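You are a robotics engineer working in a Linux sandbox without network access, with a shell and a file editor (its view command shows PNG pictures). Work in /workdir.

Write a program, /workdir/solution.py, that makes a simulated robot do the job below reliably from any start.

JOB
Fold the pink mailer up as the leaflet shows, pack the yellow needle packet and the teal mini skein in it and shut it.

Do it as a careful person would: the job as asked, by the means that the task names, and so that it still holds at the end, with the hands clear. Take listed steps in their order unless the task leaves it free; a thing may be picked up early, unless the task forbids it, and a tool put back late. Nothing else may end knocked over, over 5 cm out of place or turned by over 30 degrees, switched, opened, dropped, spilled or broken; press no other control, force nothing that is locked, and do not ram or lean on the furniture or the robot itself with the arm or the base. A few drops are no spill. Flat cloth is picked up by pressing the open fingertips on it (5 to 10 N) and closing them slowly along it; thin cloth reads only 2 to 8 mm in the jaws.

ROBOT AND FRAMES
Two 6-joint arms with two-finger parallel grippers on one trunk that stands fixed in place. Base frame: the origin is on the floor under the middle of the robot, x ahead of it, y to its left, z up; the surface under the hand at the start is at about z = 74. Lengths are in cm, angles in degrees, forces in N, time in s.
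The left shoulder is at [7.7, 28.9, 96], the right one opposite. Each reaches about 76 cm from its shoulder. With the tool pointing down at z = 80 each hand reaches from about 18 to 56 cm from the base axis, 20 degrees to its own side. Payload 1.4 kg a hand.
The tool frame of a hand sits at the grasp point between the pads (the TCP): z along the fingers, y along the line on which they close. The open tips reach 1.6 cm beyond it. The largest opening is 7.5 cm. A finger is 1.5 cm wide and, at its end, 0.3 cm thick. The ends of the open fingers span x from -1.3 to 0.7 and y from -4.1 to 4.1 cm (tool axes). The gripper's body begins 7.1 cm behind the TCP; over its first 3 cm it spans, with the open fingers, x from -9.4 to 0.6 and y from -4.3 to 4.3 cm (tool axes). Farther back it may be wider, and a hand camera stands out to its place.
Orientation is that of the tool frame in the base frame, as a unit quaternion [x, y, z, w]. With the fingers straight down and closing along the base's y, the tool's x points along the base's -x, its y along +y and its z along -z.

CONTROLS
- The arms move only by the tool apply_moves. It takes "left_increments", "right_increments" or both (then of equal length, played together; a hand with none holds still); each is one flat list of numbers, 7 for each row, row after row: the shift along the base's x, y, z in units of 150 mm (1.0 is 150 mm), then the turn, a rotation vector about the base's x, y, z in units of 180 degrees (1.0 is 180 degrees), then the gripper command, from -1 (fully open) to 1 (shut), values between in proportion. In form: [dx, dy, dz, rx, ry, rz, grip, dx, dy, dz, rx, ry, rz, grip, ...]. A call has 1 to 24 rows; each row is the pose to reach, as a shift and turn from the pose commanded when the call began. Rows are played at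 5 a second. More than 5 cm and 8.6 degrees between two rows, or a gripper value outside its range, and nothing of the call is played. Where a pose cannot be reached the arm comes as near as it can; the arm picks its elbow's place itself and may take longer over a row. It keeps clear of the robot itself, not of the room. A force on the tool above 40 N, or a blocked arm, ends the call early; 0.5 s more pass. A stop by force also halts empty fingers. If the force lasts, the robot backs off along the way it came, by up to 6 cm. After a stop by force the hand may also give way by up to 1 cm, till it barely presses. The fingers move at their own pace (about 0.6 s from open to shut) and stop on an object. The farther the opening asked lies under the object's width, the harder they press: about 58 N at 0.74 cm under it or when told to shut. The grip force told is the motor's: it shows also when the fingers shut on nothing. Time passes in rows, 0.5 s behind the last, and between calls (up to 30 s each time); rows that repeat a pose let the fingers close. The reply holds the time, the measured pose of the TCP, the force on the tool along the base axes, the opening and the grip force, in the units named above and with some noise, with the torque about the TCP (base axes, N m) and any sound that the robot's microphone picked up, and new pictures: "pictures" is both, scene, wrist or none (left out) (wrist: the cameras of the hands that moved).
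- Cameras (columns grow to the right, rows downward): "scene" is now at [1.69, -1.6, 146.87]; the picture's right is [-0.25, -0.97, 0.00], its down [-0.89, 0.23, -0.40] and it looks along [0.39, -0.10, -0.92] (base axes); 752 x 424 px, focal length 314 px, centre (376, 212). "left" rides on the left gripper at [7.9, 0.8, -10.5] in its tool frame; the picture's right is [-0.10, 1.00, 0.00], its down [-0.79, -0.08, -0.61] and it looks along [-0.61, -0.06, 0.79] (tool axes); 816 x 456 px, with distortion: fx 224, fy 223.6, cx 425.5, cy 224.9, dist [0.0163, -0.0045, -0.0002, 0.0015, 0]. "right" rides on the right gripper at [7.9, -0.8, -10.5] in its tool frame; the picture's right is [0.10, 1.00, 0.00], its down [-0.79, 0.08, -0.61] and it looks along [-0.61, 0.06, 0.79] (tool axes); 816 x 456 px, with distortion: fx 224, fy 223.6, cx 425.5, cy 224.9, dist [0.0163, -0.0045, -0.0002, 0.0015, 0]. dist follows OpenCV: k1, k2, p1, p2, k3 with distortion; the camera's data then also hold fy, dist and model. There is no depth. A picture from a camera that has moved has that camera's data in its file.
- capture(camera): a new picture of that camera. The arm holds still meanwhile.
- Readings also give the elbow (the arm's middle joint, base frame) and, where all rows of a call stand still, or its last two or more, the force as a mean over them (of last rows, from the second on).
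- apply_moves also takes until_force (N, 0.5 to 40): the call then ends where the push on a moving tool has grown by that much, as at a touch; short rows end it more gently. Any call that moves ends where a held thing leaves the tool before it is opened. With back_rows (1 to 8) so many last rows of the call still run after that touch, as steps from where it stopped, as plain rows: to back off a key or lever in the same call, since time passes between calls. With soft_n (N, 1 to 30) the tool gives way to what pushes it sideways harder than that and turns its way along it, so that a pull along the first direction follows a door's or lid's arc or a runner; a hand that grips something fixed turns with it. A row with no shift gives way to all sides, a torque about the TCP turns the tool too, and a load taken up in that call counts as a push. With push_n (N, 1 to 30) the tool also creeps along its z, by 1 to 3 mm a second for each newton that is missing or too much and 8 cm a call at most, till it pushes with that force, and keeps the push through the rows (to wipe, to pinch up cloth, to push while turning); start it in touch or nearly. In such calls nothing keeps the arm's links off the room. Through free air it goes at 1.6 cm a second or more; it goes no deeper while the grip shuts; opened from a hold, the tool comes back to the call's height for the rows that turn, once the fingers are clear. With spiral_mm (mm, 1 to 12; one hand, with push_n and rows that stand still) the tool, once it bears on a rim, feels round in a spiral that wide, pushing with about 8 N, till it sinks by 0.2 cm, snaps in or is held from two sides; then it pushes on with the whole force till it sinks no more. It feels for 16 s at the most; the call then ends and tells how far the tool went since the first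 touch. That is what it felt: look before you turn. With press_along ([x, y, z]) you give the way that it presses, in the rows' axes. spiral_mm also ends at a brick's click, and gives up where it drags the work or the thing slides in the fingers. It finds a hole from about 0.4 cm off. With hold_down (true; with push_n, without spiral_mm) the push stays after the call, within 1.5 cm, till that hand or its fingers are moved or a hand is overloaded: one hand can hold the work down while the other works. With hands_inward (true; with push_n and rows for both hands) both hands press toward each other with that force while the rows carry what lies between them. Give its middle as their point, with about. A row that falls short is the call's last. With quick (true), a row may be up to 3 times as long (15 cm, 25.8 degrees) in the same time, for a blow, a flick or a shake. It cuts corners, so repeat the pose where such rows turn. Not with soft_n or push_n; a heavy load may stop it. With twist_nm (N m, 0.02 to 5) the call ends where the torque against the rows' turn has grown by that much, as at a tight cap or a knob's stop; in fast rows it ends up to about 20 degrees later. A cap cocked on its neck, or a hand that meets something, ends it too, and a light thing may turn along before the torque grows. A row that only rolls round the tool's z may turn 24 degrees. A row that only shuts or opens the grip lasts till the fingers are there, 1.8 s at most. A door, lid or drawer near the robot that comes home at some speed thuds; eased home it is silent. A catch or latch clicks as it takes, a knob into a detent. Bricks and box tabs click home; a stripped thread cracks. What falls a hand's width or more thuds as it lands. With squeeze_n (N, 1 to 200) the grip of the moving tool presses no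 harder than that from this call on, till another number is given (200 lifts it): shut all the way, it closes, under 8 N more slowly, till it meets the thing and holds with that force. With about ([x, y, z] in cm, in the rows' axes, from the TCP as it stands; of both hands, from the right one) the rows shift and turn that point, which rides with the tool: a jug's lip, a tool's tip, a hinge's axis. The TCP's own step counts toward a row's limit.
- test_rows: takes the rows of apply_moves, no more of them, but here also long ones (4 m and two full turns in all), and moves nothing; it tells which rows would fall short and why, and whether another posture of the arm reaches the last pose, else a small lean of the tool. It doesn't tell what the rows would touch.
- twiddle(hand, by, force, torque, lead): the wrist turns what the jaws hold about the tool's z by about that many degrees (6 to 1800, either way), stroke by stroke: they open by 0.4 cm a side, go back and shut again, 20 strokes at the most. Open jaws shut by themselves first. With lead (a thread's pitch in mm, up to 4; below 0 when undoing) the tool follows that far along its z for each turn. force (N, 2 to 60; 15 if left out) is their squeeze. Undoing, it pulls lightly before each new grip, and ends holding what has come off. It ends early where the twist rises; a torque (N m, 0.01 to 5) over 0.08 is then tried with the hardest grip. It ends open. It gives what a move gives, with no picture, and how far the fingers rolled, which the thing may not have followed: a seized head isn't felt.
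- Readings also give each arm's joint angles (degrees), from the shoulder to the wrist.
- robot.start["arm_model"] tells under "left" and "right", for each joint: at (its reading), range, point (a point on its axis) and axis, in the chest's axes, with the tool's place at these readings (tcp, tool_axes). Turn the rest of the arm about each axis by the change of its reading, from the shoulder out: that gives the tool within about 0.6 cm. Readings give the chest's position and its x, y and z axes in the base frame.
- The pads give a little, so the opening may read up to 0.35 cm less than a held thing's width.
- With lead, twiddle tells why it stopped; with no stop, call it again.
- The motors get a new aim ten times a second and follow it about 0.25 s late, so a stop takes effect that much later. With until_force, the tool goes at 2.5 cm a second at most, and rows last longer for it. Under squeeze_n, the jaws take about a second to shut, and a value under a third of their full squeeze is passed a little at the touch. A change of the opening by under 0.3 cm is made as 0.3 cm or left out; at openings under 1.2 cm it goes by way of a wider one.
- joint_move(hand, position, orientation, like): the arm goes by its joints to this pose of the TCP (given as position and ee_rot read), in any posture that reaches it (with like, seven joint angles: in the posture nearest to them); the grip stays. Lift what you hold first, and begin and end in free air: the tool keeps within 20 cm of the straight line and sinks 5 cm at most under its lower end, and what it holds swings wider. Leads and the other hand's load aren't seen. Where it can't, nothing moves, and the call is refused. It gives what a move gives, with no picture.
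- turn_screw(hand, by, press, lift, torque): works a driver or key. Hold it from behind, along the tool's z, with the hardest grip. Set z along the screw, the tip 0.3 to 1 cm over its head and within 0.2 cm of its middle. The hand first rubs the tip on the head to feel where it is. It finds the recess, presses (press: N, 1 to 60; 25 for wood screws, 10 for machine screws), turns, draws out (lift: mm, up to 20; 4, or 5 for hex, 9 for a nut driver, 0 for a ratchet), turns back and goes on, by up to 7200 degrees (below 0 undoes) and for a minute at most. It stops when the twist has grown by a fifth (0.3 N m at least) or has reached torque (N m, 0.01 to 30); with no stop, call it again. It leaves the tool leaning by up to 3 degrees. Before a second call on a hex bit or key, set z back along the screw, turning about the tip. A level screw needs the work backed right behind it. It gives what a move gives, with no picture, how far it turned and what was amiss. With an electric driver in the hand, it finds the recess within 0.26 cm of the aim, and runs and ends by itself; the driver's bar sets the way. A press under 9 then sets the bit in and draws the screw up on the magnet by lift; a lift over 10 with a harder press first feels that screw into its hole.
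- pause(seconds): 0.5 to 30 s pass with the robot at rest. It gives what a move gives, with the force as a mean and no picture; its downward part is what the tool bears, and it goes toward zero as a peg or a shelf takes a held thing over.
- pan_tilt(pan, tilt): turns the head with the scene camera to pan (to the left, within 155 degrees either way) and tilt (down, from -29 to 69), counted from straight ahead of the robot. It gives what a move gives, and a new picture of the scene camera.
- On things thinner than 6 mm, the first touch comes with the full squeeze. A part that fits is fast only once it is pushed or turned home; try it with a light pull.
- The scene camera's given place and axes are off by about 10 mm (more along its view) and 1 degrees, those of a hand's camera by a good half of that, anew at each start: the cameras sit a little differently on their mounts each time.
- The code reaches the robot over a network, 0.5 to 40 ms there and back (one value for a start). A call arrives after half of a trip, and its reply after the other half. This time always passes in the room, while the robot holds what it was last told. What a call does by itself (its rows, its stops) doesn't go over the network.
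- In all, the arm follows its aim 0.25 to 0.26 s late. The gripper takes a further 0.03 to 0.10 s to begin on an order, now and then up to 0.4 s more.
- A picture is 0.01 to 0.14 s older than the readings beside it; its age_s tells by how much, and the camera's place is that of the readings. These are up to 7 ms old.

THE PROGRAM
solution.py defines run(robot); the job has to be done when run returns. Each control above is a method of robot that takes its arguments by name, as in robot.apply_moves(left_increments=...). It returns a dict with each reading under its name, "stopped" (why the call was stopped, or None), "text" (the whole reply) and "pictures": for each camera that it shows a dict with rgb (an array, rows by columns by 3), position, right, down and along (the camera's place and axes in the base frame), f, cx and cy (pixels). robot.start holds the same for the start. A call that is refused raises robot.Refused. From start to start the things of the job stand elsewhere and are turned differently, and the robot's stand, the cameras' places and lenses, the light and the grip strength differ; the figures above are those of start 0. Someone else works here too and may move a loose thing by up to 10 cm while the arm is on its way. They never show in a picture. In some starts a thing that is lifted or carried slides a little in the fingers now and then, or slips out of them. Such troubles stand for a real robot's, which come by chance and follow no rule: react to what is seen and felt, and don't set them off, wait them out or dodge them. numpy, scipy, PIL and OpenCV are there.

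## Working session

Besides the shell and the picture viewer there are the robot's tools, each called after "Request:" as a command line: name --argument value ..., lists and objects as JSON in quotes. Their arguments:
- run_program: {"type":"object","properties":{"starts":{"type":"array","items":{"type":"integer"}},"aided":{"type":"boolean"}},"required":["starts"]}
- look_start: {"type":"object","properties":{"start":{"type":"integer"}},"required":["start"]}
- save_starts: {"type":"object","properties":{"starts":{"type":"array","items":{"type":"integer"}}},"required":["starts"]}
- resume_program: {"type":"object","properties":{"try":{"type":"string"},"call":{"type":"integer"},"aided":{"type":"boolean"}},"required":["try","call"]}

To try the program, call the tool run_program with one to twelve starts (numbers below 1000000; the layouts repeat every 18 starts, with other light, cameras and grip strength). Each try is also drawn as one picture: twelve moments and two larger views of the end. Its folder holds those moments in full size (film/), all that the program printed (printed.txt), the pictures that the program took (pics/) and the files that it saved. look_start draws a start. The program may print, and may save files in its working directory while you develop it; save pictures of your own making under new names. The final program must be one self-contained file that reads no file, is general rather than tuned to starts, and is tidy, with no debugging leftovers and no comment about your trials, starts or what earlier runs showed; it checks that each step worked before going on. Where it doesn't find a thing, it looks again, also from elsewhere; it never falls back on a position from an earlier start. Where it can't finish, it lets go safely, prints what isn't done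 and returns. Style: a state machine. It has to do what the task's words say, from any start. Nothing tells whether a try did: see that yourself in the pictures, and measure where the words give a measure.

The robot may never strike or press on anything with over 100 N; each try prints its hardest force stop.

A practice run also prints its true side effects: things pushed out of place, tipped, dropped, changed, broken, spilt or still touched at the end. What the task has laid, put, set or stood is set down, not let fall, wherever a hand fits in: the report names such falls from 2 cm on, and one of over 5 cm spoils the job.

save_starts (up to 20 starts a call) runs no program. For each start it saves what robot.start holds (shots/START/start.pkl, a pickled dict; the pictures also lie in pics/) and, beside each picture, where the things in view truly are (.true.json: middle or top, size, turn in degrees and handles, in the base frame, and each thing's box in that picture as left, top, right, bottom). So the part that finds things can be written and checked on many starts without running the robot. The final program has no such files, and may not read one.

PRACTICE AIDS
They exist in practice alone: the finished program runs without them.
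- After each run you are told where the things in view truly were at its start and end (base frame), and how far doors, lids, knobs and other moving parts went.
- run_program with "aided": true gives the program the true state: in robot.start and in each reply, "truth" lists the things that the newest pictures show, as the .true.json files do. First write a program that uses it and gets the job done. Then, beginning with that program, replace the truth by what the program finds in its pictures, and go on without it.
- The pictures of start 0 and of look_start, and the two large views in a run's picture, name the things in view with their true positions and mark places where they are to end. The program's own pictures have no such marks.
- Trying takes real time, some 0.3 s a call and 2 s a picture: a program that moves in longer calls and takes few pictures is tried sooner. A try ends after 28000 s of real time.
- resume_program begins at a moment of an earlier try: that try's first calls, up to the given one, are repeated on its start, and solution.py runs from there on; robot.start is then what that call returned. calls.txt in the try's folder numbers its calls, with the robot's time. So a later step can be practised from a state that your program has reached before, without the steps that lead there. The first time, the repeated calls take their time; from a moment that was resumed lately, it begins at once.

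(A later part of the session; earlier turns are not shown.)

```bash
cd /workdir && ls && wc -l lib1.py lib2.py lib3.py job.py dev3.py mk.py && cat mk.py
```

```text
V.pkl
__pycache__
c.sh
cap.py
crop.py
d.sh
dev.py
dev2.py
dev3.py
dry.py
dry2.py
exp
film.pkl
fit1.pkl
geo.py
hand.py
job.py
keep
lg.sh
lib1.py
lib2.py
lib3.py
mk.py
mont.py
old
opt.py
pics
pin.py
pp.py
pr.sh
runs
shots
show.py
sm.sh
solution.py
start0
t1.py
t10.py
t11.py
t12.py
t2.py
t3.py
t4.py
t5.py
t6.py
t7.py
t8.py
t9.py
t_item.py
tab.py
top.py
v
x.sh
   198 lib1.py
   459 lib2.py
   206 lib3.py
   917 job.py
    90 dev3.py
    12 mk.py
  1882 total
# mk.py [final] [key=value ...]: builds solution.py (dev build unless "final")
import sys,re,glob
a=sys.argv[1:]; files=['lib1.py','lib2.py','lib3.py','job.py']+([] if 'final' in a else ['dev3.py']); src=''
for f in files: src+=('\n' if src else '')+re.sub(r'^from (dev\w*|lib\w*|job) import \*\n','',open(f).read().lstrip('\n'),flags=re.M)
for f in a:
    if f.endswith('.py'): src+='\n'+open(f).read()
for kv in a:
    if '=' in kv:
        k,v=kv.split('=')
        if k=='load': r,n=v.split('/'); v=glob.glob(f'/workdir/runs/{r}*/ck{n}.pkl')[0]
        src+=f'CFG[{k!r}]={(v if k!="fix" else v=="1")!r}\n'
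open('solution.py','w').write(src); compile(src,'s','exec')
```

```bash
cd /workdir && sed -n 1,420p job.py
```

```text
from lib3 import *

# ---------------------------------------------------------------- the job
# Points and attitudes are written for the right hand; Rig.on mirrors them for the left.

SQUARE = -90.
WALLS_X, TRAY_X = 44., 36.5
HINGE = np.array([0, 5.9, 6.455])
PALM = np.array([.4, 0, -7.])
MOST_TRIES = {'align': 9, 'lift_edge': 7, 'shut': 3}


def cos_sin(degrees):
    return np.cos(np.radians(degrees)), np.sin(np.radians(degrees))


def item_pose(place, tilt, height, width):
    """The hand's pose at an item that lies at this place; tilt is its orientation relative to the item."""
    R = turn(2, place[2]) @ tilt
    return Pose([place[0], place[1], TABLE + height] - R @ TIP, R, width)


def differ(first, second, distance, angle):
    """Whether two places of an item differ by more than this."""
    return np.hypot(*(first - second)[:2]) > distance or abs(wrap(2 * (first[2] - second[2]))) > 2 * angle


def side_wall_point(angles, distance):
    """u, v, z of a point on the inner side wall, this far from its crease, and the wall's direction there."""
    point, direction = np.array([9.33, 0, CARD / 2]), 0
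    for angle, length in zip(angles, (6.3, .7, distance)):
        direction += angle
        point = point + length * np.insert(cos_sin(direction), 1, 0)
    return point, direction


def plan_mask(polygons, margin):
    """What these polygons cover from above, with a margin in cm, on the grid PLAN_X, PLAN_Y."""
    mask = np.zeros(PLAN_X.shape, np.uint8)
    for polygon in polygons:
        cv2.fillPoly(mask, [np.round(2 * (polygon[:, 1::-1] - [PLAN_Y[0, 0], PLAN_X[0, 0]])).astype(np.int32)], 1)
    return cv2.dilate(mask, cv2.getStructuringElement(cv2.MORPH_ELLIPSE, (int(4 * margin) + 1,) * 2)) > 0


class Job(Rig):
    """State machine. Each state does one step; then the robot looks, and what it sees decides the next state."""

    def __init__(self, robot):
        super().__init__(robot)
        self.items, self.astray, self.locked, self.tries = {}, set(), set(), collections.Counter()
        self.outcomes, self.exits, self.clicks = [{}], {}, 0
        self.table, self.flat_x, self.near_edge, self.calibrated = None, None, None, False

    def call(self, control, **arguments):
        reply = super().call(control, **arguments)
        self.clicks += reply['text'].count('click')
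        return reply

    # ------------------------------------------------------------ state machine

    def run(self):
        state = self.next_state()
        while state and self.tries[state] < MOST_TRIES.get(state[0], 5):
            self.tries[state] += 1
            self.step(state)
            state = self.next_state()
        if state:
            undone = ['folding the mailer'] * (len(self.locked) < 2 or state[0].startswith('bend'))
            undone += [f'packing the {name}' for name in ITEMS if not self.is_packed(name)] + ['shutting the lid']
            print('Gave up at the step', *state, '- not done:', ', '.join(undone))
        else:
            print('Done: the mailer is folded, packed and shut.')

    def step(self, state):
        self.outcomes = [{}]
        if not self.attempt(getattr(self, state[0]), *state[1:]):
            self.back_off()
        self.withdraw()
        if self.calibrated:
            self.attempt(self.review)

    @staticmethod
    def attempt(action, *arguments, **named):
        """Does something that may go wrong; tells whether it ran through."""
        try:
            action(*arguments, **named)
        except (Trouble, ValueError, cv2.error) as trouble:
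            print(action.__name__, *arguments, 'was cut short:', trouble)
            return False
        return True

    def next_state(self):
        angle = self.belief.angle
        if self.table is None:
            return 'explore',
        if not self.calibrated:
            return 'calibrate',
        if self.tries['shut',] and angle('lid') > 64:
            return None if angle('lid') > 83 else ('press_lid',)
        for name in ITEMS:
            if name not in self.items:
                return 'search', name
            if not self.is_packed(name) and self.is_in_tray(name, self.items[name]):
                return 'lay_again', name
            if not self.is_packed(name) and self.is_in_the_way(name):
                return 'park', name
        if angle('back') < 20:
            return ('lift_back',) if self.stands_at(self.flat_x, 1.3, 3) else ('align',)
        if all(angle(panel) < 45 for panel in PANELS if 'ear' in panel):
            if angle('back') < 62 or angle('front') < 30 and not self.stands_at(WALLS_X, 3, 8):
                return 'set_back',
            if angle('front') < 62:
                return 'raise_front',
        if len(self.locked) < 2:
            if not self.stands_at(WALLS_X + 1, 4, 9):
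                return 'shift', WALLS_X
            sides = [side for side in ('right', 'left') if side not in self.locked]
            for side in sides:
                if min(angle(side + ' back ear'), angle(side + ' front ear')) < 60 and angle(side + ' outer') < 35:
                    return 'fold_ears', side
            if not self.tries['square_up',]:
                return 'square_up',
            flat = sum(angle(f'{sides[0]} {panel}') for panel in ('outer', 'top', 'inner')) < 7
            return 'lift_edge' if flat else 'roll_side', sides[0]
        if angle('lid') > 8:
            return 'reopen',
        if angle('flap') < 52:
            return 'bend_flap',
        for side in ('right', 'left'):
            if angle(side + ' wing') < 87:
                return 'bend_wing', side
        if not self.stands_at(TRAY_X, 2, 6):
            return 'shift', TRAY_X
        for name in ITEMS:
            if not self.is_packed(name):
                return 'pack', name
        return 'shut',

    def stands_at(self, x, within, within_yaw):
        pose = self.belief.x[Belief.POSE]
        return abs(pose[0] - x) < within and abs(pose[1]) < 1.5 * within and abs(wrap(pose[5] - SQUARE)) < within_yaw

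    def foresee(self, *outcomes):
        """Notes how the step may leave the panels; it may also leave them as they are."""
        self.outcomes = [*outcomes, {panel: self.belief.angle(panel) for panel in outcomes[0]}]

    # ------------------------------------------------------------ looking

    def lookout(self, side):
        """A pose beside the mailer from which the hand's camera sees all of it."""
        x, y = self.belief.frame()[0][:2]
        R = turn(2, SQUARE) @ attitude(10, 20, 10)
        R = R if side == 'right' else R * np.outer([1, -1, 1], [1, -1, 1])
        tip = [np.clip(x, 34, 47) - 5, np.clip(y, -10, 10) + 19 * SIGN[side], TABLE + 14]
        return Pose(tip - R @ TIP, R, 7.5)

    def move_aside(self):
        self.move(squeeze=200, **{side: Pose([28, 40 * s, 102], DOWN, 7.5) for side, s in SIGN.items()})

    def back_off(self):
        """Eases off, loosens the grip and draws back each hand that has no way out of its own."""
        for side, arm in self.arms.items():
            if side not in self.exits:
                now = self.pose(side).moved(width=min(7.5, self.reading[side + '_grip_width'] + 1.5))
                self.attempt(self.move, step=1.5, squeeze=200, **{side: [now, now.moved([0, 0, 3] - 5 * now.R[:, 2])]})

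    def withdraw(self):
        """Takes the working hand away from the mailer, then the one that holds it."""
        for side in sorted(SIGN, key=lambda side: side in self.exits):
            for path in self.exits.pop(side, []) + [self.lookout(side)]:
                self.attempt(self.move, step=1.5 if isinstance(path, list) else 3, squeeze=200, **{side: path})
        for side in SIGN:
            self.attempt(self.get_in_step, side)

    def review(self):
        """Finds out where the mailer and the items are and how the panels stand."""
        belief = self.belief
        views = [self.view(camera) for camera in ('scene', 'left', 'right')]
        belief.unsettle(1.5)
        belief.choose(views, self.outcomes)
        if belief.misfit(views[0]) > .12:
            belief.locate(views[0])
            belief.choose(views, self.outcomes)
        for name in () if self.tries['shut',] else ITEMS:
            self.look_for(name, views)

    def look_for(self, name, views):
        """Notes where the item is, if that fits the views better than what was known. It may lean in the tray."""
        sights = [self.belief.sight(view) for view in views]
        to_beat = max(item_support(name, self.items[name], sights) + 6, 0) if name in self.items else 0
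        for pitch in (0, 50) if name in self.astray else (0,):
            place = find_item(name, sights, pitch)
            if place is not None and (not pitch or place[3] > 15 and self.is_in_tray(name, place)):
                support = item_support(name, place, sights)
                if support > to_beat:
                    self.items[name], to_beat = place, support + 3

    def glance(self, camera):
        """Looks again just before a touch."""
        belief, view = self.belief, self.view(camera)
        start, before = None, belief.frame()[0]
        belief.loosen(.2, .5)
        if belief.misfit(view) > .06:
            self.wait(1.5)
            view = self.view(camera)
        if belief.misfit(view) > .06:
            belief.loosen(1, 2)
            start = belief.aim_cameras([view])
        x, cov, _ = belief.fit([view], (8, 5, 3, 3), start)
        if belief.misfit(view, x) > .12 or np.linalg.norm(belief.frame(x)[0] - before) > 2:
            raise Trouble('the mailer is no longer where it was')
        belief.x, belief.cov = x, cov

    def explore(self):
        """Finds the blank, and how much of the table is free."""
        self.move_aside()
        pan, tilt = ((0, 60), (0, 50), (20, 60), (-20, 60), (0, 68))[self.tries['explore',] - 1]
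        self.call('pan_tilt', pan=pan, tilt=tilt)
        view = self.view('scene')
        self.belief = Belief()
        self.belief.locate(view)
        self.belief.fit_silhouette([view], {})
        self.belief.update([view], (12, 8, 5, 3, 3))
        if self.belief.misfit(view) > .12:
            raise Trouble('the blank is not in view')
        seen = view.plan(np.any(list(view.colours.values()), 0), *self.belief.camera(view)) > .5
        seen = cv2.morphologyEx(seen.astype('u1'), cv2.MORPH_CLOSE, np.ones((5, 5), 'u1'))
        seen = cv2.morphologyEx(seen, cv2.MORPH_OPEN, np.ones((9, 9), 'u1'))
        outline = max(cv2.findContours(seen, cv2.RETR_EXTERNAL, cv2.CHAIN_APPROX_SIMPLE)[0], key=cv2.contourArea)
        self.table = cv2.fillPoly(np.zeros_like(seen), [cv2.convexHull(outline)], 1) > 0
        ahead, strip = PLAN_X[:, 0], abs(PLAN_Y[0]) < 13
        self.near_edge = ahead[self.table[:, strip].all(1).argmax()]
        far = np.append(ahead[(ahead > 56) & (seen[:, strip].mean(1) < .85)], 90)[0]
        self.flat_x = float(np.clip(max(min(far - 32, 32.5), self.near_edge + 5), 30.5, 34))

    def calibrate(self):
        """Looks at the flat blank from many sides to learn how far hands and cameras are from their readings."""
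        x, y = self.belief.frame()[0][:2]
        middle = np.array([np.clip(x, 37, 42), np.clip(y, -6, 6), TABLE])
        for side, s in SIGN.items():
            views = []
            for u, v, z, yaw, inward, ahead in ((10, -3, 13, 20, 0, 0), (9, 1, 8, 80, 15, 0), (6, 3, 7, 40, 35, 10),
                                                (6, 0, 8, -10, 30, 0), (9, 0, 7, 0, -10, 20), (12, 3, 18, 90, 40, -5)):
                R = turn(2, SQUARE) @ attitude(yaw, inward, ahead) * np.outer([1, -s, 1], [1, -s, 1])
                self.move(**{side: Pose(middle + [v, s * u, z] - R @ TIP, R, 7.5)})
                views.append(self.view(side))
            self.move(**{side: self.lookout(side)})
            if not self.belief.calibrate(views):
                self.belief, self.table = Belief(), None
                raise Trouble(f'the views of the {side} hand do not fit together')
        self.calibrated = True

    # ------------------------------------------------------------ the items

    def in_mailer_frame(self, name, place):
        """The item's middle, and the direction of its length toward the front."""
        (origin, frame), (middle, R) = self.belief.frame(), item_frame(name, place)
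        length = R[:, 0] @ frame
        return (middle - origin) @ frame, length * (-1 if length[1] > 0 else 1)

    def is_in_tray(self, name, place):
        return len(self.locked) == 2 and np.all(abs(self.in_mailer_frame(name, place)[0][:2]) < (9, 6))

    def is_packed(self, name):
        """Whether the item was laid in the tray, or lies flat in it where the hand cannot take it again."""
        if self.tries['shut',] or name not in self.items:
            return self.tries['shut',] > 0
        across, _, up = self.in_mailer_frame(name, self.items[name])[1]
        settled = abs(up) < .25 and (abs(across) > .65 or self.tries['lay_again', name] >= 2)
        return self.is_in_tray(name, self.items[name]) and (name not in self.astray or settled)

    def work_area(self):
        """Where the mailer and the hands will pass, on the grid PLAN_X, PLAN_Y."""
        if len(self.locked) == 2:
            return (abs(PLAN_Y) < 15) & (abs(PLAN_X - TRAY_X) < 12)
        area = (abs(PLAN_Y) < 28) | (abs(PLAN_Y) < 35) & (PLAN_X > 42)
        if self.belief.angle('back') < 20:
            now, trial = self.belief.x[Belief.POSE], self.belief.x.copy()
            for part in np.linspace(0, 1, 13):
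                trial[Belief.POSE] = now + part * ([self.flat_x, 0, *now[2:5], SQUARE] - now)
                area |= plan_mask(self.belief.polygons(trial), 1.5)
        return area

    def is_in_the_way(self, name):
        if self.choose_grasp(name) is None:
            return True
        return np.any(self.work_area() & plan_mask(item_faces(name, self.items[name]), 0))

    def reaches(self, side, pose):
        """Whether the arm gets to this pose with room to spare and clear of the robot's stand."""
        q = self.joints_for(side, pose)
        return joint_margin(q) > 4 and q[2] > 28 and clears_stand(side, q)

    def meets_mailer(self, pose):
        """Whether a hand in this pose is too near to a raised panel."""
        origin, frame = self.belief.frame()
        rim = rim_points(np.zeros(3), self.belief.x[Belief.ANGLES])[1]
        x, y, z = ((origin + rim[rim[:, 2] > 1] @ frame.T - pose.p) @ pose.R).T
        beside = (x > np.maximum(1.3 * z - 3.5, -10.5)) & (x < np.where(z < -9, 11.5, 1.5))
        return np.any(beside & (abs(y) < 6) & (z < 2.5))

    def choose_grasp(self, name, spot=None):
        """The hand, flip and tilt that suit best to carry the item to a spot, else to the tray; None if none does."""
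        place, options = self.items[name], []
        side = 'left' if place[1] > 0 else 'right'
        ways = itertools.product((0, 180), (15, 0, 32, -15, 45, -32), (0, 10, -10, 20, -20, 30, -30))
        for flip, lean, sway in ways if spot else ((0, 32, 0), (180, 32, 0)):
            tilt = turn(2, flip) @ turn(0, sway) @ turn(1, -lean) @ DOWN
            low, high = item_pose(place, tilt, .8, 6.5), item_pose(place, tilt, 7, 6.5)
            goal = item_pose((*(spot or (TRAY_X - 1, 18 * SIGN[side])), -flip), tilt, .8, 6.5)
            path = [high] + [low.toward(goal, part) for part in np.linspace(0, 1, 9)]
            if all(self.reaches(side, pose) for pose in path) and not any(map(self.meets_mailer, (low, high))):
                options.append((abs(lean - 15) + 5 * abs(sway) + abs(wrap(place[2] + flip)) / 4, flip, tilt))
        return (side, *min(options, key=lambda option: option[0])[1:]) if options else None

    def take(self, name, grasp):
        """Grips the item where it lies and lifts it a little; tells where that was."""
        if grasp is None:
            raise Trouble(f'no hand gets at the {name}')
        side, _, tilt = grasp
        place = self.items.pop(name)
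        self.move(**{side: item_pose(place, tilt, 7, 6.5)})
        view = self.view(side)
        found = find_item(name, [self.belief.sight(view)])
        if found is not None:
            self.items[name] = found.copy()
            found[2] = place[2] + wrap(2 * (found[2] - place[2])) / 2
        if found is None or differ(found, place, 3, 20):
            raise Trouble(f'the {name} is no longer where it was')
        self.move(step=1.5, **{side: [item_pose(found, tilt, height, 6.5) for height in (4, .8)]})
        self.move(squeeze=18, **{side: item_pose(found, tilt, .8, 0)})
        del self.items[name]
        self.check_grip(side, name)
        self.move(step=1.5, carrying=True, **{side: item_pose(found, tilt, 2.3, 0)})
        return found

    def check_grip(self, side, name):
        if not 1.2 < self.reading[side + '_grip_width'] < 4.5:
            raise Trouble(f'the {name} is not in the jaws')

    def set_down(self, name, side, place, tilt):
        self.move(step=2, carrying=True, **{side: item_pose(place, tilt, 2.3, 0)})
        self.move(step=.7, carrying=True, **{side: item_pose(place, tilt, .8, 0)})
        self.move(squeeze=200, **{side: item_pose(place, tilt, .8, 6.5)})
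        self.move(**{side: item_pose(place, tilt, 8, 6.5)})
        self.items[name] = np.array(place, float)

    def search(self, name):
        """Looks for an item that is not in view, with the arms out of the way and then from the hands."""
        attempt = self.tries['search', name] - 1
        self.move(**{side: Pose([(28, 20, 36)[attempt % 3], (40, 48, 24)[attempt % 3] * s, 102], DOWN, 7.5)
                     for side, s in SIGN.items()})
        self.look_for(name, [self.view(camera) for camera in ('scene', 'left', 'right')])
        if name in self.items:
            self.tries['search', name] = 0

    def park(self, name):
        """Sets the item down beside the work, where it is easy to take again."""
        s = 1 if self.items[name][1] > 0 else -1
        taken = ~self.table | self.work_area()
        for other in set(self.items) - {name}:
            taken |= plan_mask(item_faces(other, self.items[other]), 5)
        crowded = cv2.blur(taken.astype('f4'), (13, 23))
        cost = np.hypot(2 * (PLAN_X - 37), PLAN_Y - 38 * s) + 300 * crowded + 100 * (PLAN_X < 36)
        spot = PLAN_X.flat[cost.argmin()], PLAN_Y.flat[cost.argmin()]
        grasp = self.choose_grasp(name, spot)
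        if grasp is None and len(self.locked) == 2:
            self.hold_tray('right' if s > 0 else 'left', TRAY_X, -7 * s)
            return
        self.take(name, grasp)
        side, flip, tilt = grasp
        self.set_down(name, side, (*spot, -flip, 0), tilt)

    def pack(self, name):
        """Carries the item over the side wall and lays it on the tray's floor; if that fails, brings it back."""
        self.foresee_brushing()
        grasp = self.choose_grasp(name)
        place = self.take(name, grasp)
        side, _, tilt = grasp
        u = self.free_lane(name, side)

        def at(u, v, z):
            return self.on(side, (u, v, z), attitude(0, 0, 32), 0)

        self.astray.add(name)
        try:
            self.glance('scene')
            self.move(step=2, carrying=True, **{side: [at(18, 1, 2.3), at(17, 0, 6.5), at(14.5, -3.5, 8.7),
                                                       at(u, -3.5, 8.7), at(u, -.6, 8.2), at(u, .4, 7)]})
            self.move(step=1, carrying=True, **{side: at(u, .4, 1.1)})
            if self.miss(side)[2] > .8:
                raise Trouble(f'the {name} does not get down to the floor')
        except Trouble:
            if self.reading[side + '_grip_width'] > 1.2:
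                now = self.pose(side)
                now = now.moved((0, 0, max(0, TABLE + 10 - now.p[2])), 0)
                self.move(step=2, carrying=True, **{side: [now, item_pose(place, tilt, 8.5, 0)]})
                self.set_down(name, side, place, tilt)
            raise
        self.leave_in_tray(name, side, u)

    def foresee_brushing(self):
        self.foresee({panel: self.belief.angle(panel) - 6 for panel in ('left wing', 'right wing', 'flap')})

    def free_lane(self, name, side):
        """How far to this hand's side of the tray's middle the item is to lie, beside the other one."""
        others = [other for other in self.items if other != name and self.is_in_tray(other, self.items[other])]
        return 2.5 * SIGN[side] * np.sign(self.in_mailer_frame(others[0], self.items[others[0]])[0][0]) if others else 2.5

    def leave_in_tray(self, name, side, u):
        opening = self.reading[side + '_grip_width'] + 1.4
        self.move(squeeze=200, **{side: self.arms[side].aim.moved(width=opening)})
        self.astray.discard(name)
        self.move(**{side: [self.on(side, point, attitude(0, 0, 32), opening)
                            for point in ((u, -1, 6), (u, -3.5, 10), (14, -3.5, 12))]})

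    def lay_again(self, name):
        """Takes an item that has slipped into the tray, and lays it on the floor; one that leans swings down flat."""
        self.foresee_brushing()
        middle, length = self.in_mailer_frame(name, self.items[name])
```

```bash
cd /workdir && sed -n 420,917p job.py
```

```text
        middle, length = self.in_mailer_frame(name, self.items[name])
        side = 'right' if middle[0] > 0 else 'left'
        middle, length = (vector * [-SIGN[side], 1, 1] for vector in (middle, length))
        lane, reach, opening = self.free_lane(name, side), 2.5 * length[2], ITEMS[name][1] + 2
        u, v, z = np.clip(middle + reach * length, [0, -4.5, 1.1], [7.7 - opening / 2, 3, 7])
        yaw = np.clip(np.degrees(np.arctan2(length[0], -length[1])), -20, 20) * (reach < .5)

        def at(point, yaw=0., width=0., out=0):
            R = turn(2, yaw) @ attitude(0, np.interp(point[0], (2.5, 5), (0, -20)), 24 if reach > .5 else 32)
            return self.on(side, point - out * R[:, 2], R, width)

        self.move(**{side: [self.on(side, (way, -3.5, 10), attitude(0, 0, 32), opening) for way in (14, 2.5)]})
        self.move(step=1, **{side: [at((u, v, z), yaw, opening, 6 - z / 2), at((u, v, z), yaw, opening)]})
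        if self.reading[side + '_force'][2] > 12:
            raise Trouble(f'the fingers do not get round the {name}')
        self.move(squeeze=18, **{side: at((u, v, z), yaw)})
        del self.items[name]
        self.check_grip(side, name)
        v, z = min(v + .4, 0), max(z + 1.2, 4.5)
        self.move(step=.7, **{side: [at((u, v, z), yaw), at((lane, v, z)), at((lane, .4 - reach, 1.2))]})
        self.check_grip(side, name)
        self.leave_in_tray(name, side, lane)

    # ------------------------------------------------------------ holding and moving the mailer

    def align(self):
        """One stroke that drags the flat blank toward its working place, under two fingertips."""
        now = self.belief.x[Belief.POSE][[0, 1, 5]]
        way = np.array([self.flat_x, 0, SQUARE]) - now
        way *= min(1, 38 / max(abs(way[2]), 1))
        spots = np.array([(u, v, 0) for u in np.arange(-20, 21, 2.5) for v in np.arange(-10, 28, 2.5)])
        room = cv2.erode(PANEL_MASKS.any(0).astype('u1'), np.ones((31, 31), 'u1'))
        spots = spots[room[(10 * spots[:, 1] + 150).astype(int), (10 * spots[:, 0] + 250).astype(int)] > 0]
        tracks = np.array([spots @ turn(2, yaw).T + [x, y, TABLE + CARD] for x, y, yaw in
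                           now + np.outer(np.linspace(0, 1, 7), way)])
        x, y = tracks[..., 0], tracks[..., 1]
        strain = np.maximum(max(29, self.near_edge + 2) - x, x - 45).max(0).clip(0)
        apart = (y[:, :, None] - y[:, None, :]).min(0)
        worth = -abs(apart - 26) - 4 * (strain[:, None] + strain) - .3 * abs(y[3][:, None] + y[3])
        chosen = dict(zip(SIGN, np.unravel_index(worth.argmax(), worth.shape)))

        def press(side, k, height=0., force=(0, 0, 0)):
            point = tracks[k, chosen[side]]
            R = turn(1, -np.interp(point[0], (36, 52), (0, 28))) @ turn(0, -10 * SIGN[side]) @ DOWN
            return Pose(point + [0, 0, height] - R @ TIP, R, 0, force)

        def pull(side, k):
            return 6 * (.5 * unit(tracks[k, chosen[side]] - tracks[k - 1, chosen[side]]) - [0, 0, 1])

        self.move(**{side: [press(side, 0, 8), press(side, 0, 3)] for side in SIGN})
        self.glance('right')
        self.move(step=.7, **{side: [press(side, 0, .2), press(side, 0, 0, (0, 0, -6))] for side in SIGN})
        self.move(step=1, **{side: [press(side, k, 0, pull(side, k)) for k in range(1, 7)] for side in SIGN})
        self.move(step=1, **{side: press(side, 6, 0, pull(side, 6) - 3 * self.miss(side) * [1, 1, 0]) for side in SIGN})
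        self.belief.place(*now + way, 1, 3)
        self.move(step=1, **{side: [press(side, 6, .3), press(side, 6, 5)] for side in SIGN})

    def bear_down(self, side, pose, force):
        """Presses on what lies at about this pose, and goes up or down until the force read is the one wanted."""
        height = 0.
        for _ in range(3):
            self.move(step=.17, **{side: pose.moved((0, 0, height), force=(0, 0, -force))})
            excess = self.reading[side + '_force'][2] - force
            if abs(excess) < 3:
                break
            height += np.clip(excess / 30, -.3, .3)
        return self.arms[side].aim.p[2] - pose.p[2]

    def hold_base(self, side, u, v, R=attitude(90, 35, 8), enter=-1):
        """Pins the base to the table with the shut fingers; they come down where the wrist misses the flap."""
        def at(u, v, z):
            return self.on(side, (u, v, z), R, 0)

        self.move(**{side: [at(u + 5, enter, 11), at(u, enter, 3.5), at(u, v, 2)]})
        self.exits[side] = [[at(u, v, .8), at(u, v, 2), at(u, v - 1, 5)], at(u + 5, -1, 11)]
        self.move(step=.3, **{side: at(u, v, .7)})
        self.bear_down(side, at(u, v, .45), 16)

    def hold_tray(self, side, x, y=0):
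        """Grips the front wall, slides the tray to this place and presses it down."""
        def at(width, z=3.2, force=0):
            return self.on(side, (2.6, -5.9, z), attitude(90, 42, 0), width, (0, 0, -force))

        self.move(**{side: at(4, 10)})
        self.glance(side)
        self.move(step=1.5, **{side: at(4)})
        self.move(squeeze=200, **{side: at(0)})
        if y or not self.stands_at(x, 1, 3):
            self.belief.place(x, y, SQUARE, .4, 1.5)
            self.move(step=1.5, **{side: at(0)})
        self.exits[side] = [[at(0), at(4)], at(4, 10)]
        self.move(**{side: at(0, force=10)})

    def hold_side_wall(self, side):
        """Pins the tray to the table with the fingertips in the corner between a side wall's top and the wing."""
        def at(u, z):
            return self.on(side, (u, -3.5, z), attitude(0, 32, 10), 0)

        self.move(**{side: [at(16, 13), at(11, 9)]})
        self.glance(side)
        self.exits[side] = [[at(8.4, 7), at(11, 9)], at(16, 13)]
        self.move(step=.4, **{side: [at(8.3, 7.4), at(8.3, 6.2)]})
        self.bear_down(side, at(8.3, 6.5), 18)
        if self.reading[side + '_force'][2] < 10 or self.miss(side)[2] < -1.5:
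            raise Trouble('the fingertips are not on the side wall')

    def shift(self, x):
        self.hold_tray('left', x)

    def feel_table(self, side, pose, tip=TIP):
        """The height at which this fingertip just clears the table."""
        self.move(step=.6, **{side: [pose, pose.moved(force=(0, 0, -4))]})
        now = self.pose(side)
        return (now.p + now.R @ (tip * [1, -SIGN[side], 1]))[2] - TABLE + .2

    def load_on_other_finger(self, side):
        """How much of the downward push goes through the finger that is not meant to bear it."""
        R, tip = self.pose(side).R, self.arms[side].aim.tip
        moment = 100 * np.array(self.reading[side + '_wrist_torque']) - np.cross(R @ tip, self.reading[side + '_force'])
        lever = np.cross(R[:, 1] * -2 * tip[1], [0, 0, 1])
        return moment @ lever / (lever @ lever)

    def pinch_up(self, side, crease, away, length, R, finger, top, squeeze=14, press=24, behind=.7):
        """Lifts a flat panel's edge: one finger pins the card behind the crease, the other closes on the edge."""
        away = np.array([*away, 0.])
        anchor, axis = np.array([*crease, .4]) - behind * away, np.cross(away, [0, 0, 1])

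        def at(angle, width=None, force=0, height=0):
            edge = length * np.array(cos_sin(angle)) + [behind, -CARD]
            tilted = spin(axis * np.degrees(np.arctan2(edge[1], edge[0]))) @ R
            tip = fingertip(finger, width or np.linalg.norm(edge) - .15)
            return self.on(side, anchor + [0, 0, height], tilted, width or 3, (0, 0, -force), tip)

        self.move(**{side: [at(0, 7.5, height=8), at(0, 7.5, height=2.3)]})
        self.glance(side)
        self.move(step=.5, **{side: at(.5, 7.5, height=.3)})
        for start in np.arange(.5, 5):
            anchor[2] += self.bear_down(side, at(start, 7.5), press)
            if self.load_on_other_finger(side) < 4:
                break
        self.move(step=.5, squeeze=squeeze, **{side: at(start, force=press)})
        self.move(step=.4, **{side: [at(angle, force=press + 2) for angle in np.linspace(start, top, 7)[1:]]})
        self.wait(12)
        pose = self.arms[side].aim
        self.move(squeeze=200, **{side: pose.moved((0, 0, .2), 7.5)})
        self.move(**{side: pose.moved((0, 0, 4), 7.5)})

    # ------------------------------------------------------------ back and front wall

    def lift_back(self):
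        """Slides a finger under the lid's right wing and swings lid and back wall up by it."""
        self.foresee({'back': 45, 'lid': 1, 'right wing': 13}, {'back': 0, 'lid': 0, 'right wing': 10})
        lower, R = fingertip(-1, 7.5), turn(2, -12) @ attitude(0, 66)

        def flat(u, z):
            return self.on('right', (u, 18.7, z), R, 7.5, tip=lower)

        def swung(angle, u, force=2.3):
            c, s = cos_sin(angle)
            return self.on('right', (u, 5.9 + 13 * c, 13 * s), turn(0, angle / 2) @ R, 7.5,
                           (0, -force * s, force * c), lower)

        if self.belief.angle('right wing') < 8 or self.tries['lift_back',] > 2:
            self.pinch_up('right', (8.2, 19), (1, 0), 5.48, attitude(0, 0, 28), 1, 35, behind=.9)
        self.move(right=flat(17, 4))
        self.hold_base('left', 2, 0, attitude(75, 26, 20))
        floor = self.feel_table('right', flat(15.5, .6), lower)
        self.move(step=.7, right=[flat(15, floor), flat(11.2, floor)])
        self.move(step=1.5, right=[swung(4, 10, 1.5), swung(10, 8.5)] + [swung(angle, 8) for angle in range(27, 96, 17)])
        self.wait(5)
        self.move(step=1.5, right=[swung(80, 8, 0), swung(60, 8, 0), swung(42, 9, 0), swung(42, 18, 0)])

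    def set_back(self):
        """Takes the back wall by its ear, draws the blank away from the robot and overfolds the wall."""
        self.foresee({'back': 82, 'lid': 0, 'right back ear': 0}, {'back': 55, 'lid': 0, 'right back ear': 0})
        now = self.belief.angle('back')

        def at(angle, lean=None, width=0, out=0, force=0):
            R, (c, s) = attitude(-90, 30, (lean or angle) - 90), cos_sin(angle)
            return self.on('right', [12.2, 5.9 + 3.5 * c, .15 + 3.5 * s] - out * R[:, 2], R, width, (0, 0, -force))

        lean = max(now, 68)
        self.move(right=[self.on('right', (24, 6, 13), attitude(-10, 35, 5), 5), at(now, lean, 5, 8)])
        self.glance('right')
        self.move(step=1, right=at(now, lean, 5))
        self.move(squeeze=200, right=at(max(now, 55), lean))
        self.move(right=at(max(now, 72)))
        self.belief.place(WALLS_X, 0, SQUARE, 1, 3)
        self.move(step=1, right=at(85))
        self.move(step=1, right=[at(angle, force=2) for angle in (100, 120, 135, 144)])
        self.wait(20)
        self.move(step=1, right=[at(angle) for angle in (120, 100, 82)])
        self.move(right=[at(82, width=4), at(82, width=4, out=8), self.on('right', (24, 2, 13), attitude(-30, 25, 5))])

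    def raise_front(self):
        """Slides a finger under the front wall's edge and overfolds the wall."""
        self.foresee({'front': 84}, {'front': 45}, {'front': 9})
        now = self.belief.angle('front')

        def at(angle, force, gap=0):
            ahead, inward = np.interp(angle, (10, 50), (38, 45)), np.interp(angle, (20, 110), (8, 38))
            depth, width = np.interp(angle, (50, 100), (.7, 1.1)), np.interp(angle, (60, 130), (2.2, 1.3))
            (c, s), (along, up) = cos_sin(angle), cos_sin(max(angle, 90 - ahead))
            normal = np.array([0, up, along])
            point = [6, -5.9 - 6.26 * c + depth * along - gap, .15 + 6.26 * s - depth * up] - .3 * normal
            point[2] = max(point[2], floor)
            return self.on('right', point, attitude(90, inward, ahead), width, force * normal, fingertip(1, width))

        def holder(push):
            return pinned.moved(force=pinned.force - push * self.belief.frame()[1][:, 1])

        floor, start = .7, max(now, 9)
        if now < 14:
            self.move(right=self.on('right', (10, -8, 10), attitude(60, 20), 7.5))
            self.pinch_up('right', (6, -5.9), (0, -1), 6.26, attitude(90, 25), -1, 28, 19, 26, .75)
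        self.move(right=at(9, 0, 1).moved((0, 0, 3 + start / 10), 2.2))
        self.hold_base('left', -3, 2, attitude(90, 35, 2), enter=-4)
        pinned, floor = self.arms['left'].aim, self.feel_table('right', at(9, 0, 1), fingertip(1, 2.2))
        self.move(step=.7, right=at(9, 0, 1))
        self.move(step=.5, right=at(9, 3), left=holder(1))
        self.move(step=.8, right=[at(angle, 5.5) for angle in (13, 20, *range(30, 141, 10))], left=holder(2))
        self.wait(15)
        self.move(step=1, right=[at(angle, 0) for angle in range(140, 59, -20)], left=holder(0))
        self.move(right=self.arms['right'].aim.moved((-1, 0, 3)))

    # ------------------------------------------------------------ ears and side walls

    def fold_ears(self, side):
        """Pushes the two ears of one side round from behind, well past the right angle."""
        ears = {1: side + ' back ear', -1: side + ' front ear'}
        walls = {wall: min(self.belief.angle(wall), 76) for wall in ('front', 'back')}
        self.foresee(*({ears[1]: back, ears[-1]: front, **walls} for back, front in ((85, 85), (85, 0), (0, 85))))

        def at(end, angle, force=0, shift=(0, 0, 0)):
            c, s = cos_sin(angle)
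            ahead = np.interp(angle, (0, 140), (0, 25) if end > 0 else (22, -8))
            inward = np.interp(angle, (0, 60), (40, 30)) if end > 0 else 30
            radius = np.interp(angle, (-16, 30), (4.2, 3.5))
            point = np.add([9 + radius * c + .5 * s, end * (6.3 - radius * s + .5 * c), 2.3], shift)
            return self.on(side, point, attitude(-75, inward, ahead), 0, (-force * s, -force * c * end, 0))

        self.hold_base(OTHER[side], 2, .5)
        for end, ear in ears.items():
            if self.belief.angle(ear) > 60:
                continue
            if end > 0:
                self.move(**{side: [at(end, -26, shift=(8, -4, 7)), at(end, -26, shift=(5, 0, 1))]})
            else:
                self.move(**{side: at(end, -16, shift=(0, 0, 6))})
            self.move(step=1.5, **{side: at(end, -26 if end > 0 else -16)})
            self.move(step=.8, **{side: [at(end, angle, 2) for angle in (15, 30, 45, 60, 75, 90, 110, 125, 143)]})
            self.wait(10)
            self.move(step=1.2, **{side: [at(end, angle) for angle in (120, 100, 80, 55)]})
            self.move(**{side: at(end, 55, shift=(2, 0, 6))})

    def square_up(self):
        """Pulls back and front wall upright by two ears, so that the side walls will roll over the ears."""
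        self.foresee({'back': 84, 'front': 84})
        grips = {side: (end, np.clip(self.belief.angle(wall), 71, 84), self.belief.angle(f'{side} {wall} ear'))
                 for side, end, wall in (('left', 1, 'back'), ('right', -1, 'front'))}

        def at(side, width, upright, out=0, force=0):
            end, wall, ear = grips[side]
            tilt, ear = turn(0, 0 if upright else end * (wall - 90)), 90 if upright else ear
            R, (c, s) = tilt @ turn(2, end * (90 - ear)) @ attitude(0, 0, 42 if end > 0 else 20), cos_sin(ear)
            point = [0, end * 5.9, .15] + tilt @ [9 + 3.4 * c, -end * 3.4 * s, 3.2] - out * R[:, 2]
            return self.on(side, point, R, width, (0, 0, -force))

        self.move(**{side: at(side, 3.5, False, 7) for side in SIGN})
        self.move(step=1.2, **{side: at(side, 3.5, False) for side in SIGN})
        self.move(squeeze=200, **{side: at(side, 0, False) for side in SIGN})
        self.move(step=.5, **{side: at(side, 0, True, force=5) for side in SIGN})
        self.wait(5)
        self.move(**{side: [at(side, 3, True), at(side, 3, True, 7)] for side in SIGN})

    def lift_edge(self, side):
        """Bends the edge of the side panels up, so that a fingertip gets under it."""
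        self.foresee({side + ' inner': 13})
        self.pinch_up(side, (16.33, -2), (1, 0), 6.07, attitude(0, 0, 28), 1, 36, behind=.5)

    def roll_side(self, side):
        """Raises the side panels, rolls them over the ears and presses the tabs into their slots."""
        self.foresee(*(dict(zip((side + ' outer', side + ' top', side + ' inner'), angles))
                       for angles in ((90, 88, 92), (50, 38, 65), (25, 10, 20), (0, 0, 12))))
        if self.locked:
            self.hold_tray(OTHER[side], WALLS_X)
        else:
            self.hold_base(OTHER[side], 3, .5)
        if self.belief.angle(side + ' outer') < 35:
            self.scoop_side(side)
        else:
            self.push_side_upright(side)
        self.move(step=.5, **{side: self.on_inner_wall(side, (90, 95, 30), 2.8, 18, 32, 5.6, 5, 1.5)})
        self.wait(6)
        self.move(step=.6, **{side: [self.on_inner_wall(side, (90, 95, 48), 3.3, 6, 36, 4.4, 3, 1, .6),
                                     self.on_inner_wall(side, (90, 92, 58), 3.8, 0, 38, 3.7, 2, 0, 1.2)]})
        self.press_tabs(side)

    def on_inner_wall(self, side, angles, distance, inward, ahead, width, force, pull=0., v=-.5):
        """The pose in which the inner fingertip pushes the inner side wall round, this far from its crease."""
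        point, direction = side_wall_point(angles, distance)
        c, s = cos_sin(direction)
        return self.on(side, point + [.35 * s, v, -.35 * c], turn(1, inward) @ attitude(0, 0, ahead), width,
                       (pull * c - force * s, 0, pull * s + force * c), fingertip(1, width))

    def scoop_side(self, side):
        """Slides a fingertip under the side panels, swings them up and bends them over the ears."""
        def scoop(outer, bend, gap=0., force=0., depth=.9):
            point, direction = side_wall_point((outer, bend / 2, bend / 2), 6.07)
            c, s = cos_sin(max(direction, 51))
            point += [gap - depth * c + .45 * s, -.5, -depth * s - .45 * c]
            point[2] = max(point[2], floor)
            return self.on(side, point, attitude(0, 52), 0, (-force * s, 0, force * c))

        floor, roll = .8, functools.partial(self.on_inner_wall, side)
        self.move(**{side: scoop(0, 12, 1.2).moved((0, 0, 4), 0)})
        self.glance(side)
        floor = self.feel_table(side, scoop(0, 12, 1.2))
        self.move(step=.5, **{side: [scoop(0, 8, 1), scoop(0, 10, 0, 1), scoop(5, 22, 0, 1.5), scoop(15, 26, 0, 1.5)]})
        self.move(step=.8, **{side: [
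            scoop(25, 28, 0, 1.5, 1.1), roll((40, 14, 14), 4.6, 50, 10, 0, 1.5), roll((55, 8, 20), 3.8, 48, 20, 3.5, 2),
            roll((70, 8, 20), 2.9, 46, 25, 7.5, 2.5, -1), roll((88, 8, 20), 2, 45, 28, 7.5, 3, -1)]})
        self.move(step=.5, **{side: [
            roll((90, 25, 22), 2.1, 42, 30, 7.5, 5, 1), roll((90, 50, 22), 2.3, 36, 30, 7.5, 5.5, 1.5),
            roll((90, 75, 24), 2.5, 28, 30, 6.6, 5.5, 1.5)]})

    def push_side_upright(self, side):
        """Pushes a side wall that has sprung back upright with the outer finger, and closes the other on its top."""
        def at(outer, force=0, out=0):
            (c, s), R = cos_sin(outer), turn(1, 45) @ attitude(0, 0, 28)
            point = np.array([9.33 + 4.9 * c + .3 * s, -.5, .15 + 4.9 * s - .3 * c]) - out * R[:, 2]
            return self.on(side, point, R, 7.5, (-force * s, 0, force * c), fingertip(-1, 7.5))

        start = self.belief.angle(side + ' outer') - 15
        self.move(**{side: at(start, out=6)})
        self.glance(side)
        self.move(step=1, **{side: [at(start)] + [at(outer, 2) for outer in np.linspace(start, 90, 5)[1:]]})
        self.move(step=.5, **{side: self.on_inner_wall(side, (90, 75, 24), 2.5, 28, 30, 3.8, 5.5, 1.5)})

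    def press_tabs(self, side):
        """Swings the inner wall home with the jaws and presses on the wall's top with the palm, till both tabs click."""
        def palm(width, height=0.):
            pose = self.on(side, (min(9.65 - width / 2, 9), -3.3, 7.3 + height), attitude(0, 0, 48), tip=PALM)
            return pose.moved(width=width, force=push)

        def bear(width, wanted, squeeze):
            for _ in range(3):
                missing = [0, 0, -wanted] + np.array(self.reading[side + '_force'])
                push[:] += np.clip(.8 * missing, [-3, -3, -12], [3, 3, 6])
                self.move(step=.3, squeeze=squeeze, **{side: palm(width)})
                if self.reading[side + '_force'][2] > wanted - 3:
                    break

        push = np.zeros(3)
        self.move(step=1, squeeze=200, **{side: palm(3.7, .6)})
        self.move(step=.4, **{side: palm(0, .3)})
        self.wait(2)
        if self.reading[side + '_grip_width'] < .55:
            raise Trouble('the side wall is not between the jaws')
        self.move(step=.3, squeeze=7, **{side: palm(0)})
        bear(0, 27, 7)
        for width, squeeze in ((1.25, 200), (0, 200), (0, 7)) * 5 + ((1.5, 200),):
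            self.wait(3)
            if self.tabs_are_home(side):
                break
            bear(width, 33, squeeze)
        if self.tabs_are_home(side):
            bear(1.25, 28, 200)
            self.wait(8)
        push[:] = 0
        self.move(step=1, squeeze=200, **{side: [palm(1.5), palm(2.6, 1)]})
        self.move(**{side: palm(2.6, 7)})
        self.tabs_are_home(side)

    def tabs_are_home(self, side):
        """Whether two more clicks were heard; if so, notes that this side is locked and square."""
        if side not in self.locked and self.clicks >= 2:
            self.locked.add(side)
            self.outcomes, self.clicks = [{}], 0
            self.belief.expect('front', 89.5, .02)
            self.belief.expect('back', 88, 1)
            for panel in ('outer', 'top', 'inner', 'back ear', 'front ear'):
                self.belief.expect(f'{side} {panel}', 90, .02)
        return side in self.locked

    # ------------------------------------------------------------ the lid

    def lid_lean(self):
        return self.belief.angle('back') + self.belief.angle('lid') - 90

    def bend_flap(self):
        """Takes the tuck flap by its corner and creases it, leaning the lid back to make room for the hand."""
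        self.foresee({'flap': 62, 'lid': -10}, {'flap': 25, 'lid': -5})

        def at(lid, flap, width=0., out=0):
            tilt = turn(0, lid + flap)
            R = tilt @ attitude(90, 55, 0)
            return self.on('right', HINGE + turn(0, lid) @ [0, 0, 11.43] + tilt @ [5, 0, 1.6] - out * R[:, 2], R, width)

        self.hold_tray('left', TRAY_X)
        lid, flap = self.lid_lean(), self.belief.angle('flap')
        self.move(right=[self.on('right', (19, 2, 20), attitude(60, 35, 0), 3.5), at(lid, flap, 3.5, 6)])
        self.glance('right')
        self.move(step=1.5, right=at(lid, flap, 3.5))
        self.move(squeeze=200, right=at(lid, flap))
        self.move(step=1.5, right=[at(lid + part * (-35 - lid), flap + part * (115 - flap))
                                   for part in np.linspace(.1, 1, 10)])
        self.wait(3)
        self.move(step=1.5, right=[at(-15, 90), at(-5, 75), at(0, 62)])
        self.move(right=[at(0, 60, 3), at(0, 60, 3, 8), self.on('right', (19, 0, 20), attitude(60, 35, 0))])

    def bend_wing(self, side):
        """Pushes a wing round from behind, following the lid as it gives way, and pinches it nearly flat on the lid."""
        self.foresee({side + ' wing': 94, 'lid': -10}, {side + ' wing': 55, 'lid': -10})

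        def at(angle, force=0, out=0):
            give = np.interp(angle, (0, 25, 65, 95), (0, .9, 1, .55)) * most if force else 0
            tilt, (c, s) = turn(0, np.interp(angle, (95, 140), (self.lid_lean() - 1 + give, -18))), cos_sin(angle)
            point, R = np.array([8.2 + 4 * c + .3 * s, .3 * c - 4 * s, 4.4]), tilt @ attitude(90, 72, 0)
            width = np.interp(angle, (30, 75, 110, 140, 157), (1.3, 7, 6.8, 4, 1.8))
            push = force * np.array([-s, -max(c, 0), 0]) * (angle < 130)
            return self.on(side, HINGE + tilt @ point - out * R[:, 2], R, width, push, fingertip(1, width))

        most = np.interp(self.belief.angle(side + ' wing'), (3, 12, 45), (14, 6, 1))
        self.hold_tray(OTHER[side], TRAY_X)
        self.move(**{side: [self.on(side, (21, 6, 14), attitude(90, 55, 0), 3), at(-28, out=5)]})
        self.glance(side)
        self.move(step=1.5, **{side: at(-28)})
        self.move(step=.8, squeeze=200, **{side: [at(angle, 3) for angle in (*range(0, 151, 10), 157)]})
        self.wait(5 + 8 * self.tries['bend_wing', side])
        self.move(step=1.5, **{side: [at(angle) for angle in (140, 120, 100, 80)]})
        self.move(**{side: at(80, out=8)})

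    def shut(self):
        """Pinches flap and lid between two fingertips, swings the flap in behind the front wall, presses the lid home."""
        self.foresee({'lid': 91, 'flap': 88}, {'lid': 45, 'flap': 72}, {'lid': 15, 'flap': 70})

        def fork(lid, flap, width=None, force=3, height=0.):
            pitch = np.interp(lid, (-10, 0, 10, 20, 30, 40, 69), (-5, -18, -18, -15, -3, 10, 40))
            normal, crease = turn(0, lid)[:, 1], HINGE + turn(0, lid) @ [0, 0, 11.43]
            point = crease + turn(0, lid + flap) @ [0, CARD / 2, 4.4]
            width = width or ((crease - point) @ normal + CARD / 2) / (turn(0, pitch)[:, 1] @ normal)
            return self.on('right', point + [0, 0, height], attitude(90, 38, pitch), width, (0, 0, -force),
                           TIP + [0, width / 2, 0])

        lid, flap = self.lid_lean(), self.belief.angle('flap')
        self.move(right=[self.on('right', (14, 2, 24), attitude(70, 30, 0), 7), fork(lid, flap, 7, 0, 2.5)])
        self.glance('right')
        self.move(step=.6, right=[fork(lid, flap, 7, 0), fork(lid + 3, (flap + 98) / 2, 7, 2), fork(lid + 7, 98, 7)])
        self.move(step=.6, right=[fork(lid + 10, 102)] + [
            fork(angle, np.interp(angle, (10, 20, 40, 50), (104, 108, 118, 120)))
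            for angle in (10, 20, 30, 40, 50, 58, 64, 69) if angle > lid + 14])
        if self.miss('right')[2] > .55:
            self.move(step=1, right=[fork(58, 110, 7.5, 0), fork(35, 85, 7.5, 0), fork(20, 70, 7.5, 0, 3)])
            raise Trouble('the lid does not go down')
        self.push_lid_home([self.on_lid(74, 26, 4.6, 4), self.on_lid(78, 12, 5, 5), self.on_lid(80, 6, 7.5, 5)])

    def reopen(self):
        """Takes the flap of a lid that hangs half shut between the jaws, and bends the lid back."""
        self.foresee({'lid': 0, 'flap': 55}, {'lid': 25, 'flap': 50})
        start, flap = self.lid_lean(), self.belief.angle('flap')

        def at(lid, width=None, out=0):
            R = turn(0, min(lid + flap, 50)) @ attitude(90, 50, 0)
            point = HINGE + turn(0, lid) @ [0, 0, 11.43] + turn(0, lid + flap) @ [4, 0, 2.6] - out * R[:, 2]
            return self.on('right', point, R, width or 5.4 * cos_sin(max(lid + flap - 50, 0))[1])

        self.hold_side_wall('left')
        self.move(right=[self.on('right', (19, 0, 20), attitude(60, 35, 0), 7.5), at(start, 7.5, 7)])
        self.glance('right')
        self.move(step=1.5, right=at(start, 7.5))
        self.move(step=.8, squeeze=200, right=[at(lid) for lid in np.linspace(start, -50, 12)])
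        self.wait(15)
        self.move(step=1.5, right=[at(lid) for lid in (-35, -20, -8)])
        self.move(right=[at(-8, 5), at(-8, 5, 8), self.on('right', (19, 0, 20), attitude(60, 35, 0))])

    def press_lid(self):
        """Presses down a lid whose flap is already behind the front wall."""
        self.foresee({'lid': 91, 'flap': 88})
        above = self.on_lid(self.lid_lean(), 5, 7.5, 0)
        self.move(right=[self.on('right', (14, 0, 18), attitude(70, 30, 0), 7.5), above.moved((0, 0, 3))])
        self.glance('right')
        self.push_lid_home([above])

    def on_lid(self, lid, ahead, width, force):
        """The pose in which the rear fingertip presses on the lid at this angle."""
        return self.on('right', HINGE + turn(0, lid) @ [0, CARD / 2, 7], attitude(90, 38, ahead), width,
                       (0, 0, -force), TIP - [0, width / 2, 0])

    def push_lid_home(self, lead_in):
        self.move(step=.6, right=lead_in + [self.on_lid(88, 5, 7.5, 5)])
        self.bear_down('right', self.on_lid(90, 5, 7.5, 0), 8 + 3 * self.tries['press_lid',])
        self.wait(12)
        self.move(step=1, right=self.on_lid(90, 5, 7.5, 0).moved((0, 0, 5)))


def run(robot):
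    Job(robot).run()
```

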